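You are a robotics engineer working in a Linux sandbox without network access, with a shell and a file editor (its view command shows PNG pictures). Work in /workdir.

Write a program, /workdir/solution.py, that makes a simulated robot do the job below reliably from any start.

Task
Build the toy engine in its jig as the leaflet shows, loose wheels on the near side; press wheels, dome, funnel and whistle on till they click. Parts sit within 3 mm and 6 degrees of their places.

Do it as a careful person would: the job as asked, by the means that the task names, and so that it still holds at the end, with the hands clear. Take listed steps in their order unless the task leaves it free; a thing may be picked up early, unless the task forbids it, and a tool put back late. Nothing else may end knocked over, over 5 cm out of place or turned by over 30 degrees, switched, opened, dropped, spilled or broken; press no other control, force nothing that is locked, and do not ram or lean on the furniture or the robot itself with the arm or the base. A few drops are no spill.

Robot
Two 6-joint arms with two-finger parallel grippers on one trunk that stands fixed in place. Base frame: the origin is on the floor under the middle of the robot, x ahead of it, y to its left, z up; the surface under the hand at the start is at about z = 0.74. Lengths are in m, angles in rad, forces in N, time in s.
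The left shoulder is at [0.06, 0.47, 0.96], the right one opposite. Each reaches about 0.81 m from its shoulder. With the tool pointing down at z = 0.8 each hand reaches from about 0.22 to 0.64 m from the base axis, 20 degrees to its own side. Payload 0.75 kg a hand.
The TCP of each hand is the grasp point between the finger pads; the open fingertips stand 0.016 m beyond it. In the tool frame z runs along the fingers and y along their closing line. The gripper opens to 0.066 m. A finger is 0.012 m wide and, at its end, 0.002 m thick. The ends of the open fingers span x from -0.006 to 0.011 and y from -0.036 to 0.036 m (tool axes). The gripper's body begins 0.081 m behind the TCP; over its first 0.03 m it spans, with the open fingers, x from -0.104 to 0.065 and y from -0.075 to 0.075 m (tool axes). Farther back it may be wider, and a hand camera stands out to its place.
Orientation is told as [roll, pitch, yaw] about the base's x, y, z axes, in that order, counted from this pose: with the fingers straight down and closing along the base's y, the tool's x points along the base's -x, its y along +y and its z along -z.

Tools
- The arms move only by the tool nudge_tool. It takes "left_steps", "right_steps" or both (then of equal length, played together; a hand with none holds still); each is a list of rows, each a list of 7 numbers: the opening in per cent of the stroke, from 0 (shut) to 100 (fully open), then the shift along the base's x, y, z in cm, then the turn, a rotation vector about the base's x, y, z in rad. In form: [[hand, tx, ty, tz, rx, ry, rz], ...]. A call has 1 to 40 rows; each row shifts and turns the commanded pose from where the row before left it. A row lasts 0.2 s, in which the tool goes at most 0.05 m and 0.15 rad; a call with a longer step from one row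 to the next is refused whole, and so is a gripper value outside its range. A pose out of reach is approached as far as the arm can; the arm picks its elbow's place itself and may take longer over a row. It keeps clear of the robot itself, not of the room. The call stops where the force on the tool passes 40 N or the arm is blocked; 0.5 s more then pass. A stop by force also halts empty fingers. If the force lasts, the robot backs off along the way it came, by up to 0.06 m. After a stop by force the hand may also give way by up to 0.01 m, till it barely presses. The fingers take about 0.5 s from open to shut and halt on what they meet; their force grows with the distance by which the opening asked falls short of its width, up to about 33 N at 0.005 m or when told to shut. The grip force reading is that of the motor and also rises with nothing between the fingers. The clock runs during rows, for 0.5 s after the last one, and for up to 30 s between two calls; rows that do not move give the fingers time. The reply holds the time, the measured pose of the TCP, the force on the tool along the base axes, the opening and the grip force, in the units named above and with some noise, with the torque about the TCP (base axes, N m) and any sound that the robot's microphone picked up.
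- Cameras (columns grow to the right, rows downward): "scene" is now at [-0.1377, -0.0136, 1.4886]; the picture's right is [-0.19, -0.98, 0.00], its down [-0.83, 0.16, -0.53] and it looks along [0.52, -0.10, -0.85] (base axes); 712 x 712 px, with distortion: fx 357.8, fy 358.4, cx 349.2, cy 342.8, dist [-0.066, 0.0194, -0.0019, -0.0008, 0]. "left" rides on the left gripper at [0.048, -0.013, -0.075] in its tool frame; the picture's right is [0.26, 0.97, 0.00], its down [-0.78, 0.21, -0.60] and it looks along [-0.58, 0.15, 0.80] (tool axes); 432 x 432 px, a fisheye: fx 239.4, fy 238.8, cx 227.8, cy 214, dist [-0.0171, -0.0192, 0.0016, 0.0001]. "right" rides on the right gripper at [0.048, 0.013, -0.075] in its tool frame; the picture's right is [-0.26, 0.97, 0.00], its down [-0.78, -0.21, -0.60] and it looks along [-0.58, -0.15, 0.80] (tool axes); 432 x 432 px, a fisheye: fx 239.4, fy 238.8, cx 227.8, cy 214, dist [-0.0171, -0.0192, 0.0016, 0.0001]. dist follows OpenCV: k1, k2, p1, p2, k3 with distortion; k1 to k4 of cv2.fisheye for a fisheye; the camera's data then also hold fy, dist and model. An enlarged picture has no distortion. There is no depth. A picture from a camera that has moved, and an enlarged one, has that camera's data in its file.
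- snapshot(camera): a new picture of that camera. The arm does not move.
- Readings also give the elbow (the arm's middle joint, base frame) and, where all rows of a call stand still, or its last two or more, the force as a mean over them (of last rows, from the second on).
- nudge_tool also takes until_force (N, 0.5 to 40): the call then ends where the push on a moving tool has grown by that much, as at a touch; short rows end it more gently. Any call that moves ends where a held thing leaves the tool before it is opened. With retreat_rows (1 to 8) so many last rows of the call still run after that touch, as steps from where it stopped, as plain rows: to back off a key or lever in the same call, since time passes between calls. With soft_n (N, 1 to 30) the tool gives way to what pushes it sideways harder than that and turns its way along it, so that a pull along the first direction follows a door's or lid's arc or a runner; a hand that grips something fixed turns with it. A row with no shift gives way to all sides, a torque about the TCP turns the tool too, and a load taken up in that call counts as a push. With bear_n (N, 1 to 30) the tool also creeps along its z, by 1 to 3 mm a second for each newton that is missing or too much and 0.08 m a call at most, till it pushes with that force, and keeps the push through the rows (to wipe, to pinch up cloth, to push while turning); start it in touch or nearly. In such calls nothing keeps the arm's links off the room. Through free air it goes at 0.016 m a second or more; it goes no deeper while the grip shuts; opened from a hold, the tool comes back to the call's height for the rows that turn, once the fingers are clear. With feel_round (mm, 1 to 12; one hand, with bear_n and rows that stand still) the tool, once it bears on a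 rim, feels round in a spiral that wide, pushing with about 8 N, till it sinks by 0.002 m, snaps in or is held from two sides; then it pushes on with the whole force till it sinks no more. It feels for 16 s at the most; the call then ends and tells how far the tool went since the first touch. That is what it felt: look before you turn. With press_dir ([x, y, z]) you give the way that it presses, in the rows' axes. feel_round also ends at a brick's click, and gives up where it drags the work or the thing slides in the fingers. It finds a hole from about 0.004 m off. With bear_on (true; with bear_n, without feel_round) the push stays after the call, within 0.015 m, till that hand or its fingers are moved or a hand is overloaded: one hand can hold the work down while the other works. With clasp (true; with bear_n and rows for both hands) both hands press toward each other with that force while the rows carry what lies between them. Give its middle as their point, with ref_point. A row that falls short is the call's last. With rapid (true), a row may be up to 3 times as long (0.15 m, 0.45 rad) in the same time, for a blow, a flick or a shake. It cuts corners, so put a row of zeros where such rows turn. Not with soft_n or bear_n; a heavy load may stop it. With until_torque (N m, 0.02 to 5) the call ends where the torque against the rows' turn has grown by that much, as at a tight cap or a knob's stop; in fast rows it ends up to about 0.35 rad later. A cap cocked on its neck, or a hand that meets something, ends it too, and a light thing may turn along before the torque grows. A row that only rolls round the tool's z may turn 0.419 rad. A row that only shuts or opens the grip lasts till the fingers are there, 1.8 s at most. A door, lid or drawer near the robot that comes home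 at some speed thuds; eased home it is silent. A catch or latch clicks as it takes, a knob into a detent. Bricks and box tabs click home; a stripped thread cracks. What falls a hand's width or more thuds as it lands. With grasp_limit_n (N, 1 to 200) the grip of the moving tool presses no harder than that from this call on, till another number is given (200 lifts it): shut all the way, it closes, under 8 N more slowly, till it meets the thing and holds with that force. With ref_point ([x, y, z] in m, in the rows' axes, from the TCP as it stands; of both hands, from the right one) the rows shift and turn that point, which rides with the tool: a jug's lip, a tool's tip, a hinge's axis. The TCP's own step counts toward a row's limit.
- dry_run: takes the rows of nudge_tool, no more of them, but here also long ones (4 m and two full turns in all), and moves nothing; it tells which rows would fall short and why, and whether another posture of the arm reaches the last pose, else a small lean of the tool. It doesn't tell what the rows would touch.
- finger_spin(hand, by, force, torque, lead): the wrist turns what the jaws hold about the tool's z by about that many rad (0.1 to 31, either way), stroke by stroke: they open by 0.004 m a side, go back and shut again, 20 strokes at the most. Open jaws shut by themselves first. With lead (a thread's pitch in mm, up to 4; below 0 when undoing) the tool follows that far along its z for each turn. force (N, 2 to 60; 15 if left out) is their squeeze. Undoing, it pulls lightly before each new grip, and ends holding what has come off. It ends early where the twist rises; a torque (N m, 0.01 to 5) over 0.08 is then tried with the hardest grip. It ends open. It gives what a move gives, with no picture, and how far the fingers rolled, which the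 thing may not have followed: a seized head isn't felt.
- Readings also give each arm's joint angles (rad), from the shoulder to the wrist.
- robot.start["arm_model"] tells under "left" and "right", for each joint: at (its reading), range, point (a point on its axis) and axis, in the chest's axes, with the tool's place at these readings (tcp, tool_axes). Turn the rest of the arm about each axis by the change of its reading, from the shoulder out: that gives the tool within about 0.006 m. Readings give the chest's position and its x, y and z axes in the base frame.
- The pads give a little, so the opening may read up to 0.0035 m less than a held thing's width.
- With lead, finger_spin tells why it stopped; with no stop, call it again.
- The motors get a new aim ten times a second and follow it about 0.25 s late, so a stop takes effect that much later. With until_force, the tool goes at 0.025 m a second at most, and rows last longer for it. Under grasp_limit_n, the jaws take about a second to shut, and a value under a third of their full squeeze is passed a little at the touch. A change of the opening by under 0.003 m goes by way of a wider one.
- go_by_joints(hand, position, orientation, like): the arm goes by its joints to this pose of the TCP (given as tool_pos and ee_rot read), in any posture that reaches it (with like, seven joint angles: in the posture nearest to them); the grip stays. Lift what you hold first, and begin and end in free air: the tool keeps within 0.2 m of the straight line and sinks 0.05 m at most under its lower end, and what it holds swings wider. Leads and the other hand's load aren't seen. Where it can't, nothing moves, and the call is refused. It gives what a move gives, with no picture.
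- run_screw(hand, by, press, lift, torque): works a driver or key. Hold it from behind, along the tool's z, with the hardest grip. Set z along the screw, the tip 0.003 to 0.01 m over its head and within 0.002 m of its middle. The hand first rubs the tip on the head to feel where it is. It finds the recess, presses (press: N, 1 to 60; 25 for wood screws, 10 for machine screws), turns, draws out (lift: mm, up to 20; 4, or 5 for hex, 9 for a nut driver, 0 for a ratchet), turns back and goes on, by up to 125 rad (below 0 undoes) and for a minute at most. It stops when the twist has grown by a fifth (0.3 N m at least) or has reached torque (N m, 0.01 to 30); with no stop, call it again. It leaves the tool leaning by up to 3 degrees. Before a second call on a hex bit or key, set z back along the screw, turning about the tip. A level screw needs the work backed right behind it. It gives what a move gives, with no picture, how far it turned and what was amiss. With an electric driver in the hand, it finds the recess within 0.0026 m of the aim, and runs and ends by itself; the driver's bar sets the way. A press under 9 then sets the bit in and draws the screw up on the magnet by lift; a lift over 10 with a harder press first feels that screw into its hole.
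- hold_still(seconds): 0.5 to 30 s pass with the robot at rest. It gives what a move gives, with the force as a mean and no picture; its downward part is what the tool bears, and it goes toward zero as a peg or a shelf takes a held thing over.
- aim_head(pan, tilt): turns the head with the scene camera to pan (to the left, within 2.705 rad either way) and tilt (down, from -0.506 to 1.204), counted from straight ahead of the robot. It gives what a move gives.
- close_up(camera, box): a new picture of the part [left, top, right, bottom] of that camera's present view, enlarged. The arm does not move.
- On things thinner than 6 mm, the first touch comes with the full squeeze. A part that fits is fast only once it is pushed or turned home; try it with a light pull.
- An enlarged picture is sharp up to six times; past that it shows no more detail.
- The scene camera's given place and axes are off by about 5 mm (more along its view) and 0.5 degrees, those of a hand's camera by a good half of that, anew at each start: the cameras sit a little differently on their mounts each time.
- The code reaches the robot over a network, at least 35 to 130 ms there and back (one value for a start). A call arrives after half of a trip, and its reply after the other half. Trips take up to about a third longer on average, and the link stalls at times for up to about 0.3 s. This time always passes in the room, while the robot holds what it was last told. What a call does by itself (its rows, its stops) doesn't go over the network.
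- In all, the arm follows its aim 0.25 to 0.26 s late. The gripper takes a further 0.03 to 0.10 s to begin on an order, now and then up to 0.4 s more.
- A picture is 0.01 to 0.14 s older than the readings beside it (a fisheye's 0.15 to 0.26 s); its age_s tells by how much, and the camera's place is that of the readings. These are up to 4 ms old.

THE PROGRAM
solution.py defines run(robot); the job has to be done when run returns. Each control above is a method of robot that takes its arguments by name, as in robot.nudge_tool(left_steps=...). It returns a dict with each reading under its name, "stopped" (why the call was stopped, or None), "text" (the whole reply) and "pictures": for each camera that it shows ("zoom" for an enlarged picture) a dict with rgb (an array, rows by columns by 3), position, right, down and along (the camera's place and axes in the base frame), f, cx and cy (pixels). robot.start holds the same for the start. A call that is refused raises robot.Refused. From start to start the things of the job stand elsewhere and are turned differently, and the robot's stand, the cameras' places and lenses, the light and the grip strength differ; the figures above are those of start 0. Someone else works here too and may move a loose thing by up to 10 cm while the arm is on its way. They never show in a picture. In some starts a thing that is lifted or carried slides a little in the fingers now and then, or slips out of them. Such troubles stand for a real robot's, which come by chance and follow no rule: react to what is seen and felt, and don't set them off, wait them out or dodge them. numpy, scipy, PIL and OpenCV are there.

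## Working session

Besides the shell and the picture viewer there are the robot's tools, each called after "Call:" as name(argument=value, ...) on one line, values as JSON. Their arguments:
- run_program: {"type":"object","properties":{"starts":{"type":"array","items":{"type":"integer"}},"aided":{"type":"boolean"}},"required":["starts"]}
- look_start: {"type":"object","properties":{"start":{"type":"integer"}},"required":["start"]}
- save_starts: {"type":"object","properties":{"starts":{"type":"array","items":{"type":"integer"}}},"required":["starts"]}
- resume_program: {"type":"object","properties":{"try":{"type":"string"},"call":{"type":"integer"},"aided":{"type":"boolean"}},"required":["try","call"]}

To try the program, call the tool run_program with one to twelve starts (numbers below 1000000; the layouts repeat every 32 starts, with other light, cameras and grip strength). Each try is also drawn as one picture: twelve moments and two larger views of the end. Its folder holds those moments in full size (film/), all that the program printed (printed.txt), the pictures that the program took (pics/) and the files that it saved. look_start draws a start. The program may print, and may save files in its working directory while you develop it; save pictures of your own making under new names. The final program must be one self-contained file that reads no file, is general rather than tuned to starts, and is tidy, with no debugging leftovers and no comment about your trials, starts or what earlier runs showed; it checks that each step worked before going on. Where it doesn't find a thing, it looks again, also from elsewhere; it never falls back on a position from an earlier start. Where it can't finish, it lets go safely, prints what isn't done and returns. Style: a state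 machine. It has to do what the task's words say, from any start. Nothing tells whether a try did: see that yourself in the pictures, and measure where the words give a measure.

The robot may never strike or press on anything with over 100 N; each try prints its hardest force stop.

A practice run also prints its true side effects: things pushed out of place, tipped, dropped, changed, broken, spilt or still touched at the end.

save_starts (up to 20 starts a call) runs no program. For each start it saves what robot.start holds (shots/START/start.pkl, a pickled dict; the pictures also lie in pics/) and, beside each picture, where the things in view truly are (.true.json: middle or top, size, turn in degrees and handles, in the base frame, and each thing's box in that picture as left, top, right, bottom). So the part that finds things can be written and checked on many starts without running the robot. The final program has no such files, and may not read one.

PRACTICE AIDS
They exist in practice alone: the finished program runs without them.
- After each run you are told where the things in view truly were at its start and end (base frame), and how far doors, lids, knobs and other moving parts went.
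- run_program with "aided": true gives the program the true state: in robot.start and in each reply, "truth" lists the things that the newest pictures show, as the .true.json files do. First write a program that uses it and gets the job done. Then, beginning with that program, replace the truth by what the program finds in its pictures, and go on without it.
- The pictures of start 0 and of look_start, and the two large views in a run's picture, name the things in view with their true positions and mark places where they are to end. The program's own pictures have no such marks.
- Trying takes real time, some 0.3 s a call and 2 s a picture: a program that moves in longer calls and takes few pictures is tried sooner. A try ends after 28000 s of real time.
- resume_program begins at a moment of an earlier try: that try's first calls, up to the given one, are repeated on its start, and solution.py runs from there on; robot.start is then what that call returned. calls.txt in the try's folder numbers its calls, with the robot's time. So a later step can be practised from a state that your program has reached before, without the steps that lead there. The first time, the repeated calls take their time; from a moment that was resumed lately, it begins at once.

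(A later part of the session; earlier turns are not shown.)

View /workdir/tmp/m.png

```bash
cd /workdir && ls && ls src dev && wc -l src/*.py dev/*.py && cat src/a_math.py src/b_shape.py src/c_parts.py
```

```text
dev
pics
runs
shots
solution.py
src
start0
tmp
dev:
an5.py
an6.py
an7.py
base0.py
build.py
col.py
col2.py
col3.py
col4.py
dbg.py
det.py
det2.py
e1.py
e10.py
e11.py
e12.py
e13.py
e14.py
e15.py
e2.py
e3.py
e4.py
e5.py
e6.py
e7.py
e8.py
e9.py
fitjig.py
fr.py
fr2.py
fr3.py
kin.py
kin2.py
kin3.py
kin4.py
lib.py
meas.py
mfing.py
mfing2.py
mfing3.py
mfing4.py
mjig.py
mont.py
mparts.py
plan_test.py
sk.py

src:
a_math.py
b_shape.py
c_parts.py
d_vision.py
e_arm.py
f_world.py
g_plan.py
h_skills.py
    89 src/a_math.py
   150 src/b_shape.py
   157 src/c_parts.py
   277 src/d_vision.py
   272 src/e_arm.py
   157 src/f_world.py
   174 src/g_plan.py
   193 src/h_skills.py
     9 dev/an5.py
    12 dev/an6.py
    10 dev/an7.py
    73 dev/base0.py
     5 dev/build.py
    49 dev/col.py
    13 dev/col2.py
    11 dev/col3.py
     6 dev/col4.py
    61 dev/dbg.py
    24 dev/det.py
    13 dev/det2.py
    12 dev/e1.py
    24 dev/e10.py
    26 dev/e11.py
    12 dev/e12.py
     9 dev/e13.py
    11 dev/e14.py
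    14 dev/e15.py
    17 dev/e2.py
    29 dev/e3.py
    22 dev/e4.py
    22 dev/e5.py
    27 dev/e6.py
    22 dev/e7.py
     6 dev/e8.py
    27 dev/e9.py
    36 dev/fitjig.py
    20 dev/fr.py
    20 dev/fr2.py
    21 dev/fr3.py
    18 dev/kin.py
    51 dev/kin2.py
    17 dev/kin3.py
    22 dev/kin4.py
    35 dev/lib.py
    77 dev/meas.py
    29 dev/mfing.py
    26 dev/mfing2.py
    22 dev/mfing3.py
    14 dev/mfing4.py
    26 dev/mjig.py
    17 dev/mont.py
    44 dev/mparts.py
    35 dev/plan_test.py
   122 dev/sk.py
  2687 total
"""Builds the wooden toy engine in its jig, in the order of the leaflet.

The head camera finds the jig and the parts. Every grasp and every fitting is then steered by the
camera on the hand, which matches the outlines of the jig, the parts and its own fingers.
Lengths are in metres unless a table says millimetres; poses are 4 x 4 matrices.
"""
import functools
import itertools
from collections import Counter

import cv2
import numpy as np
from scipy.spatial import ConvexHull, cKDTree
from scipy.spatial.distance import cdist

MM = 1e-3
DEG = np.pi / 180
X, Y, Z = np.eye(3)
HANDS = ("left", "right")


# ----------------------------------------------------------------------------- poses

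def unit(v):
    v = np.asarray(v, float)
    return v / np.maximum(np.linalg.norm(v, axis=-1, keepdims=True), 1e-12)


def rot(vector):
    return cv2.Rodrigues(np.asarray(vector, float))[0]


def rotvec(matrix):
    sine = 0.5 * np.array([matrix[2, 1] - matrix[1, 2], matrix[0, 2] - matrix[2, 0], matrix[1, 0] - matrix[0, 1]])
    angle = np.arctan2(np.linalg.norm(sine), 0.5 * (np.trace(matrix) - 1))
    if angle > 3.1:
        return cv2.Rodrigues(np.ascontiguousarray(matrix))[0].ravel()
    return unit(sine) * angle


def turn_between(a, b):
    """The shortest rotation vector that takes direction a to direction b."""
    axis = np.cross(a, b)
    return unit(axis) * np.arctan2(np.linalg.norm(axis), np.dot(a, b))


def pose(position=(0, 0, 0), rotation=None):
    out = np.eye(4)
    out[:3, 3] = position
    if rotation is not None:
        out[:3, :3] = rotation
    return out


def inv(p):
    return pose(-p[:3, :3].T @ p[:3, 3], p[:3, :3].T)


def apply(p, points):
    return np.asarray(points) @ p[:3, :3].T + p[:3, 3]


def shifted(p, shift):
    return pose(p[:3, 3] + shift, p[:3, :3])


def motion(step, pivot):
    """The rigid motion that turns by step[3:] about the pivot and then shifts by step[:3]."""
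    turn = rot(step[3:])
    return pose(pivot - turn @ pivot + step[:3], turn)


def difference(a, b):
    """The shift and rotation vector that lead from pose b to pose a."""
    return np.r_[a[:3, 3] - b[:3, 3], rotvec(a[:3, :3] @ b[:3, :3].T)]


def stepped(p, step):
    return motion(step, p[:3, 3]) @ p


def norm(v):
    return float(np.linalg.norm(v))


def wrap(angle):
    return (angle + np.pi) % (2 * np.pi) - np.pi


# ----------------------------------------------------------------------------- shapes

SMOOTH, RIDGE, VALLEY = range(3)


class Shape:
    """Edges for matching with a picture, and convex solids for hiding and for collisions.

    The building methods take millimetres."""

    def __init__(self):
        self.ends, self.normals, self.kinds = np.zeros((0, 2, 3)), np.zeros((0, 2, 3)), np.zeros(0, int)
        self.solids, self.corners, self.cloud = [], [], np.zeros((0, 3))

    def mesh(self, vertices, faces):
        vertices = np.asarray(vertices, float) * MM
        sides, rows = {}, []
        for face in faces:
            loop = vertices[face]
            normal = np.cross(loop - loop[0], np.roll(loop, -1, 0) - loop[0]).sum(0)
            if norm(normal) > 1e-12:
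                for a, b in zip(face, face[1:] + face[:1]):
                    sides[a, b] = unit(normal)
        for (a, b), left in sides.items():
            right = sides.get((b, a))
            if a < b and right is not None and left @ right < 0.9999:
                convex = np.cross(left, right) @ (vertices[b] - vertices[a]) > 0
                if left @ right < 0.9:
                    rows.append((a, b, left, right, RIDGE if convex else VALLEY))
                elif convex:
                    rows.append((a, b, left, right, SMOOTH))
        self.ends = np.r_[self.ends, [vertices[[r[0], r[1]]] for r in rows]]
        self.normals = np.r_[self.normals, [r[2:4] for r in rows]]
        self.kinds = np.r_[self.kinds, [r[4] for r in rows]]
        return self

    def solid(self, points):
        points = np.asarray(points, float).reshape(-1, 3) * MM
        hull = ConvexHull(points)
        self.solids.append(np.unique(hull.equations.round(6), axis=0))
        self.corners.append(points[hull.vertices])
        spacing = max(4 * MM, np.ptp(points, axis=0).max() / 25)
        cloud = np.concatenate([points[hull.vertices]] + [np.linspace(a, b, int(norm(b - a) / spacing) + 2) for face in points[hull.simplices]
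                                                          for a, b in itertools.combinations(face, 2)])
        self.cloud = np.r_[self.cloud, cloud[np.unique((cloud / spacing).round(), axis=0, return_index=True)[1]], points[hull.vertices]]
        return self

    def box(self, x, y, z):
        return self.solid(list(itertools.product(x, y, z)))

    def keep_edges(self, kept):
        self.ends, self.normals, self.kinds = self.ends[kept], self.normals[kept], self.kinds[kept]

    def loft(self, rings, solid=True):
        """Joins rings of points, each counter-clockwise as seen from the last one."""
        n = len(rings[0])
        faces = [list(range(n))[::-1], [(len(rings) - 1) * n + i for i in range(n)]]
        for k, i in itertools.product(range(len(rings) - 1), range(n)):
            faces.append([k * n + i, k * n + (i + 1) % n, (k + 1) * n + (i + 1) % n, (k + 1) * n + i])
        self.mesh(np.concatenate(rings), faces)
        return self.solid(rings) if solid else self

    def slab(self, x, y, z, corner=0.0, bevel=0.0):
        """A box over the given ranges, with cut upright corners and bevelled top and bottom edges."""
        def ring(height, inset):
            (x0, x1), (y0, y1) = (x[0] + inset, x[1] - inset), (y[0] + inset, y[1] - inset)
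            c = corner - 0.586 * inset
            if corner == 0:
                return np.array([(x0, y0, height), (x1, y0, height), (x1, y1, height), (x0, y1, height)])
            return np.array([(a, b, height) for a, b in ((x0 + c, y0), (x1 - c, y0), (x1, y0 + c), (x1, y1 - c),
                                                         (x1 - c, y1), (x0 + c, y1), (x0, y1 - c), (x0, y0 + c))])
        levels = [(z[0], bevel), (z[0] + bevel, 0), (z[1] - bevel, 0), (z[1], bevel)] if bevel else zip(z, (0, 0))
        return self.loft([ring(*level) for level in levels])

    def prism(self, outline, x, solid=True):
        """An outline in (y, z), counter-clockwise, drawn out over a range of x."""
        return self.loft([np.array([(end, a, b) for a, b in outline]) for end in x], solid)

    def lathe(self, profile, at=(0, 0), pieces=None):
        """A profile of (radius, z) from the bottom up; pieces are the index ranges of its convex parts."""
        self.loft([circle(radius, height, at, 36) for radius, height in profile], solid=False)
        for first, last in pieces or [(0, len(profile) - 1)]:
            self.solid([circle(radius, height, at, 16) for radius, height in profile[first:last + 1]])
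        return self

    def mark(self, loop, normal):
        """A closed line on a flat face: the rim of a hole or of a painted spot."""
        loop = np.asarray(loop, float) * MM
        self.ends = np.r_[self.ends, np.stack([loop, np.roll(loop, -1, 0)], 1)]
        self.normals = np.r_[self.normals, np.tile(normal, (len(loop), 2, 1))]
        self.kinds = np.r_[self.kinds, [RIDGE] * len(loop)]
        return self

    def holes(self, radius, places, bottom, top):
        for at in places:
            self.mark(circle(radius, top, at), Z).mark(circle(radius, bottom, at), -Z)
        return self


def circle(radius, height, at=(0, 0), count=24):
    angles = np.arange(count) * 2 * np.pi / count
    return np.c_[at[0] + radius * np.cos(angles), at[1] + radius * np.sin(angles), np.full(count, height)]


class Body:
    """A shape at a pose."""

    def __init__(self, shape, place, colour=None):
        self.shape, self.pose, self.colour = shape, place, colour

    def hides(self, eye, points, skin=0.25 * MM):
        """Which of the points the body hides from the eye."""
        back = inv(self.pose)
        eye, points = apply(back, eye), apply(back, points)
        rays = points - eye
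        directions, hidden = unit(rays), np.zeros(len(points), bool)
        for planes, corners in zip(self.shape.solids, self.shape.corners):
            centre = corners.mean(0)
            miss = np.linalg.norm(np.cross(directions, centre - eye), axis=1)
            near = np.flatnonzero(~hidden & (miss < np.linalg.norm(corners - centre, axis=1).max()))
            if len(near):
                height = planes[:, :3] @ eye + planes[:, 3] + skin
                slope = rays[near] @ planes[:, :3].T
                crossing = -height / np.where(np.abs(slope) < 1e-12, 1e-12, slope)
                enter = np.where(slope < 0, crossing, 0).max(1)
                leave = np.where(slope >= 0, crossing, 1).min(1)
                hidden[near] = np.maximum(enter, 0) < np.minimum(leave, 1)
        return hidden


class Cluster:
    """The solids of some bodies with points on their edges, for measuring distances."""

    def __init__(self, bodies):
        self.planes = [planes @ inv(body.pose) for body in bodies for planes in body.shape.solids]
        corners = [apply(body.pose, corners) for body in bodies for corners in body.shape.corners]
        self.centres = np.array([(points.min(0) + points.max(0)) / 2 for points in corners])
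        self.radii = np.array([np.linalg.norm(points - centre, axis=1).max() for points, centre in zip(corners, self.centres)])
        self.points = np.concatenate([apply(body.pose, body.shape.cloud) for body in bodies])

    def distance(self, points, limit):
        near = cdist(self.centres, points) < self.radii[:, None] + limit
        return min([limit] + [(points[near[k]] @ self.planes[k][:, :3].T + self.planes[k][:, 3]).max(1).min()
                              for k in np.flatnonzero(near.any(1))])

    def clearance(self, other, place, limit):
        """The distance, up to the limit, to another cluster that is put at a pose."""
        return other.distance(apply(inv(place), self.points), self.distance(apply(place, other.points), limit))


# ----------------------------------------------------------------------------- the engine's parts

TABLE = 0.74
SLOTS = (52, 0, -52)
AXLE_HEIGHT = 33


def jig_shape():
    """The jig with the chassis in it. The engine runs along y, with the tall peg at the plus end."""
    outline = [(-119, 22), (119, 22), (119, 38), (102, 38), (102, 58)]
    for y in SLOTS:
        outline += [(y + 8, 58), (y + 8, 39), (y + 5.5, 39), (y + 5.5, 28),
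                    (y - 5.5, 28), (y - 5.5, 39), (y - 8, 39), (y - 8, 58)]
    shape = Shape().prism(outline + [(-102, 58), (-102, 38), (-119, 38)], (-20, 20), solid=False)
    shape.slab((-20, 20), (-119, 119), (0, 22)).box((-20, 20), (-119, 119), (22, 28))
    for lower, upper in (((-119, -57.5), (-102, -60)), ((-46.5, -5.5), (-44, -8)),
                         ((5.5, 46.5), (8, 44)), ((57.5, 119), (60, 102))):
        shape.box((-20, 20), lower, (27, 38)).box((-20, 20), upper, (37, 58))
    for y, top in ((78, 154), (26, 97.6), (-26, 122.2), (-78, 122.2)):
        shape.lathe([(5, 57), (5, top - 2.2), (3.5, top)], (0, y))
    for end in (1, -1):
        shape.lathe([(3.9, 37), (3.9, 51), (2.6, 53)], (0, end * 110.5))
        shape.slab((-30.1, 30.1), sorted((end * 120, end * 150)), (0, 31)).mark(circle(2.9, 31.3, (0, end * 135.3)), Z)
        for side in (1, -1):
            shape.slab(sorted((side * 21, side * 30.1)), sorted((end * 95, end * 119)), (0, 31))
    return shape


def drum_shape(length, holes):
    """A lying cylinder, flat at the top and the bottom."""
    angles = np.linspace(-1, 1, 9) * np.arcsin(22 / 25)
    side = 25 * np.c_[np.cos(angles), np.sin(angles)]
    return Shape().prism(np.r_[side, -side] + (0, 22), (-length / 2, length / 2)).holes(5.5, holes, 0, 44)


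def cab_shape():
    shape = Shape().slab((-26, 26), (-26, 26), (0, 66), corner=2).holes(5.5, [(0, 0)], 0, 66)
    window = circle(11.2, 26, (0, 46.5))[:, [2, 0, 1]]
    for quarter in range(4):
        turn = rot(Z * quarter * np.pi / 2)
        shape.mark(window @ turn.T, turn @ X)
    return shape


def wheel_shape():
    return Shape().lathe([(20, 0), (22, 2), (22, 10), (20, 12)])


class Kind:
    """A kind of part, as it stands upright on the origin.

    turns: in how many turns about z it looks the same (0 for round parts); flips: whether also upside down.
    grips: (point between the pads, closing direction, width, how far the fingertips pass the point), in mm.
    sides: the directions that can point down once it has fallen over."""

    def __init__(self, name, pieces, turns, flips, grips, sides=()):
        self.name, self.pieces, self.round, self.flips = name, pieces, turns == 0, flips
        self.colour = pieces[0][1]
        self.corners = np.concatenate([corners for shape, _ in pieces for corners in shape.corners])
        self.height = self.corners[:, 2].max()
        self.middle = Z * self.height / 2
        self.turns = turns or 24
        self.symmetries = np.array([pose(rotation=rot(Z * 2 * np.pi * k / self.turns)) for k in range(self.turns)])
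        if flips:
            self.symmetries = np.r_[self.symmetries, self.symmetries @ pose(Z * self.height, rot(X * np.pi))]
        self.grips = [(np.array(point) * MM, closing, width * MM, depth * MM) for point, closing, width, depth in grips]
        self.rests = [np.eye(4)] + [self.resting(pose(rotation=rot(turn_between(unit(side + 1e-6 * X), -Z)))) for side in sides]

    def resting(self, place):
        """The same turn, with the middle above the origin and the lowest point on it."""
        return shifted(place, -np.r_[apply(place, self.middle)[:2], apply(place, self.corners)[:, 2].min()])

    def bodies(self, place):
        return [Body(shape, place, colour) for shape, colour in self.pieces]


AXLE = Kind("axle", [(wheel_shape(), "red"),
                     (Shape().lathe([(5, 11), (5, 54), (4, 54.01), (4, 64), (3, 66)], pieces=[(0, 1), (2, 4)]), "wood")],
            0, False, [((0, 0, 45), Y, 10, 5), ((0, 0, 62.5), Y, 8, 4)])
WHEEL = Kind("wheel", [(wheel_shape().holes(9.5, [(0, 0)], 0, 12).holes(5, [(0, 0)], 0, 12), "red")],
             0, True, [((0, 0, 6.5), Y, 44, 4), ((0, 0, 8.5), Y, 44, 4)])
KEEPER = Kind("keeper", [(Shape().slab((-7.4, 7.4), (-19.8, 19.8), (0, 18.8), corner=0.6, bevel=0.6), "walnut")],
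              2, True, [((0, 0, 13), Y, 40, 2), ((0, 0, 9), X, 15, 3)])
BEAM = Kind("buffer beam", [(Shape().slab((-8, 8), (-29, 29), (0, 19.6), corner=1.5).holes(4.4, [(0, 0)], 0, 19.6), "yellow")],
            2, True, [((0, 0, 10), Y, 58, 3), ((0, 0, 10), X, 16, 3)])
PLATE = Kind("footplate", [(Shape().slab((-120, 120), (-29, 29), (0, 10), corner=3)
                            .holes(5.5, [(x, 0) for x in (-78, -26, 26, 78)], 0, 10), "walnut")],
             2, True, [((0, 0, 5.5), Y, 58, 3), ((0, 0, 7.5), Y, 58, 3)])
BOILER = Kind("boiler", [(drum_shape(102, [(-26, 0), (26, 0)]), "green")], 2, True, [((0, 0, 22), Y, 50, 10)])
SMOKEBOX = Kind("smokebox", [(drum_shape(52, [(0, 0)]), "black")], 2, True,
                [((0, 0, 22), Y, 50, 10), ((0, 0, 26), X, 52, 3)])
CAB = Kind("cab", [(cab_shape(), "blue")], 4, False, [((0, 0, 46), Y, 52, 3)])
ROOF = Kind("roof", [(Shape().lathe([(29, 0), (29, 6), (12, 10)]).holes(5.5, [(0, 0)], 0, 10), "white")],
            0, False, [((0, 0, 4.5), Y, 58, 3), ((0, 0, 6.5), Y, 58, 3)])
WHISTLE = Kind("whistle", [(Shape().lathe([(9.8, 0), (9.8, 13), (5, 15), (5, 19), (7.5, 21), (7.5, 22), (3, 27)],
                                          pieces=[(0, 2), (3, 6)]), "red")],
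               0, False, [((0, 0, 7), Y, 20, 4), ((0, 0, 9), Y, 20, 4)])
DOME = Kind("dome", [(Shape().lathe([(14, 0), (14, 12), (13.2, 15.5), (11.6, 18.7), (9.2, 21.4), (5, 23.4), (1, 24)]), "yellow")],
            0, False, [((0, 0, 7), Y, 28, 4), ((0, 0, 9), Y, 28, 4)])
FUNNEL = Kind("funnel", [(Shape().lathe([(11.5, 0), (11.2, 11), (10, 24), (16.8, 38), (16.8, 42)],
                                        pieces=[(0, 2), (2, 4)]), "black")],
              0, False, [((0, 0, 39), Y, 34, 5)])


class Step:
    """One part's place in the jig's frame, in mm. It is guided from travel above that place to short of it."""

    def __init__(self, kind, position, turn, travel, short=0):
        self.kind, self.place = kind, pose(np.array(position) * MM, rot(turn * np.pi / 2))
        self.travel, self.short, self.entry = travel * MM, short * MM, -X if kind is WHEEL else Z


STEPS = ([Step(AXLE, (32, y, AXLE_HEIGHT), -Y, 30) for y in SLOTS]
         + [Step(WHEEL, (-22, y, AXLE_HEIGHT), -Y, 12) for y in SLOTS]
         + [Step(KEEPER, (0, y, 39), Z, 19, short=7) for y in SLOTS]
         + [Step(BEAM, (0, y, 38), Z, 20) for y in (110.5, -110.5)]
         + [Step(PLATE, (0, 0, 58), Z, 96), Step(BOILER, (0, 0, 68), Z, 55), Step(SMOKEBOX, (0, -78, 68), Z, 55),
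            Step(CAB, (0, 78, 68), Z, 86), Step(ROOF, (0, 78, 134), Z, 20), Step(WHISTLE, (0, 78, 144), Z, 10),
            Step(DOME, (0, -26, 112), Z, 11), Step(FUNNEL, (0, -78, 112), Z, 11)])

JIG = jig_shape()
LEAFLET = Shape().loft([np.array([(lean, -210, z), (back, -210, z), (back, 210, z), (lean, 210, z)])
                        for lean, back, z in ((0, 170, 0), (160, 170, 255))])
STAND = Shape().box((-400, 185), (-700, 700), (600, 840))


# ----------------------------------------------------------------------------- the hand's shape

FULL_GAP = 0.066
PAD_MIDDLE, FINGERTIP = 3.4 * MM, 15.5 * MM


def finger_shape(side):
    """One finger, with the end of its pad at y = 0. The pads lean together toward the tips."""
    levels = [(-74, -22, 18, 8, 31), (-50, -27, 29, 6.5, 30), (-30, -18.7, 17.4, 4.84, 22.2), (15.5, -1.6, 8.5, 0, 1.45)]
    rings = [np.array([(x0, side * y0, z), (x1, side * y0, z), (x1, side * y1, z), (x0, side * y1, z)])[::side]
             for z, x0, x1, y0, y1 in levels]
    shape = Shape().loft(rings[2:])
    shape.keep_edges(shape.ends[:, :, 2].max(1) > 0)
    return shape.solid(rings[1:3]).solid(rings[:2])


def palm_shape():
    """The rail, the two camera housings and the wrist."""
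    shape = Shape().box((-24, 22), (-75, 75), (-103, -73)).box((20, 66), (-25, 25), (-94, -72))
    shape.solid([(x, y, z) for y in (-23, 23) for x, z in ((-20, -100), (-63, -112), (-103, -95), (-113, -118), (-74, -138), (-20, -138))])
    return shape.box((-24, 24), (-34, 34), (-230, -100))


FINGERS = {side: finger_shape(side) for side in (1, -1)}
PALM = palm_shape()


def finger_bodies(tool, gap):
    return [Body(shape, tool @ pose(Y * side * gap / 2), "black") for side, shape in FINGERS.items()]
```

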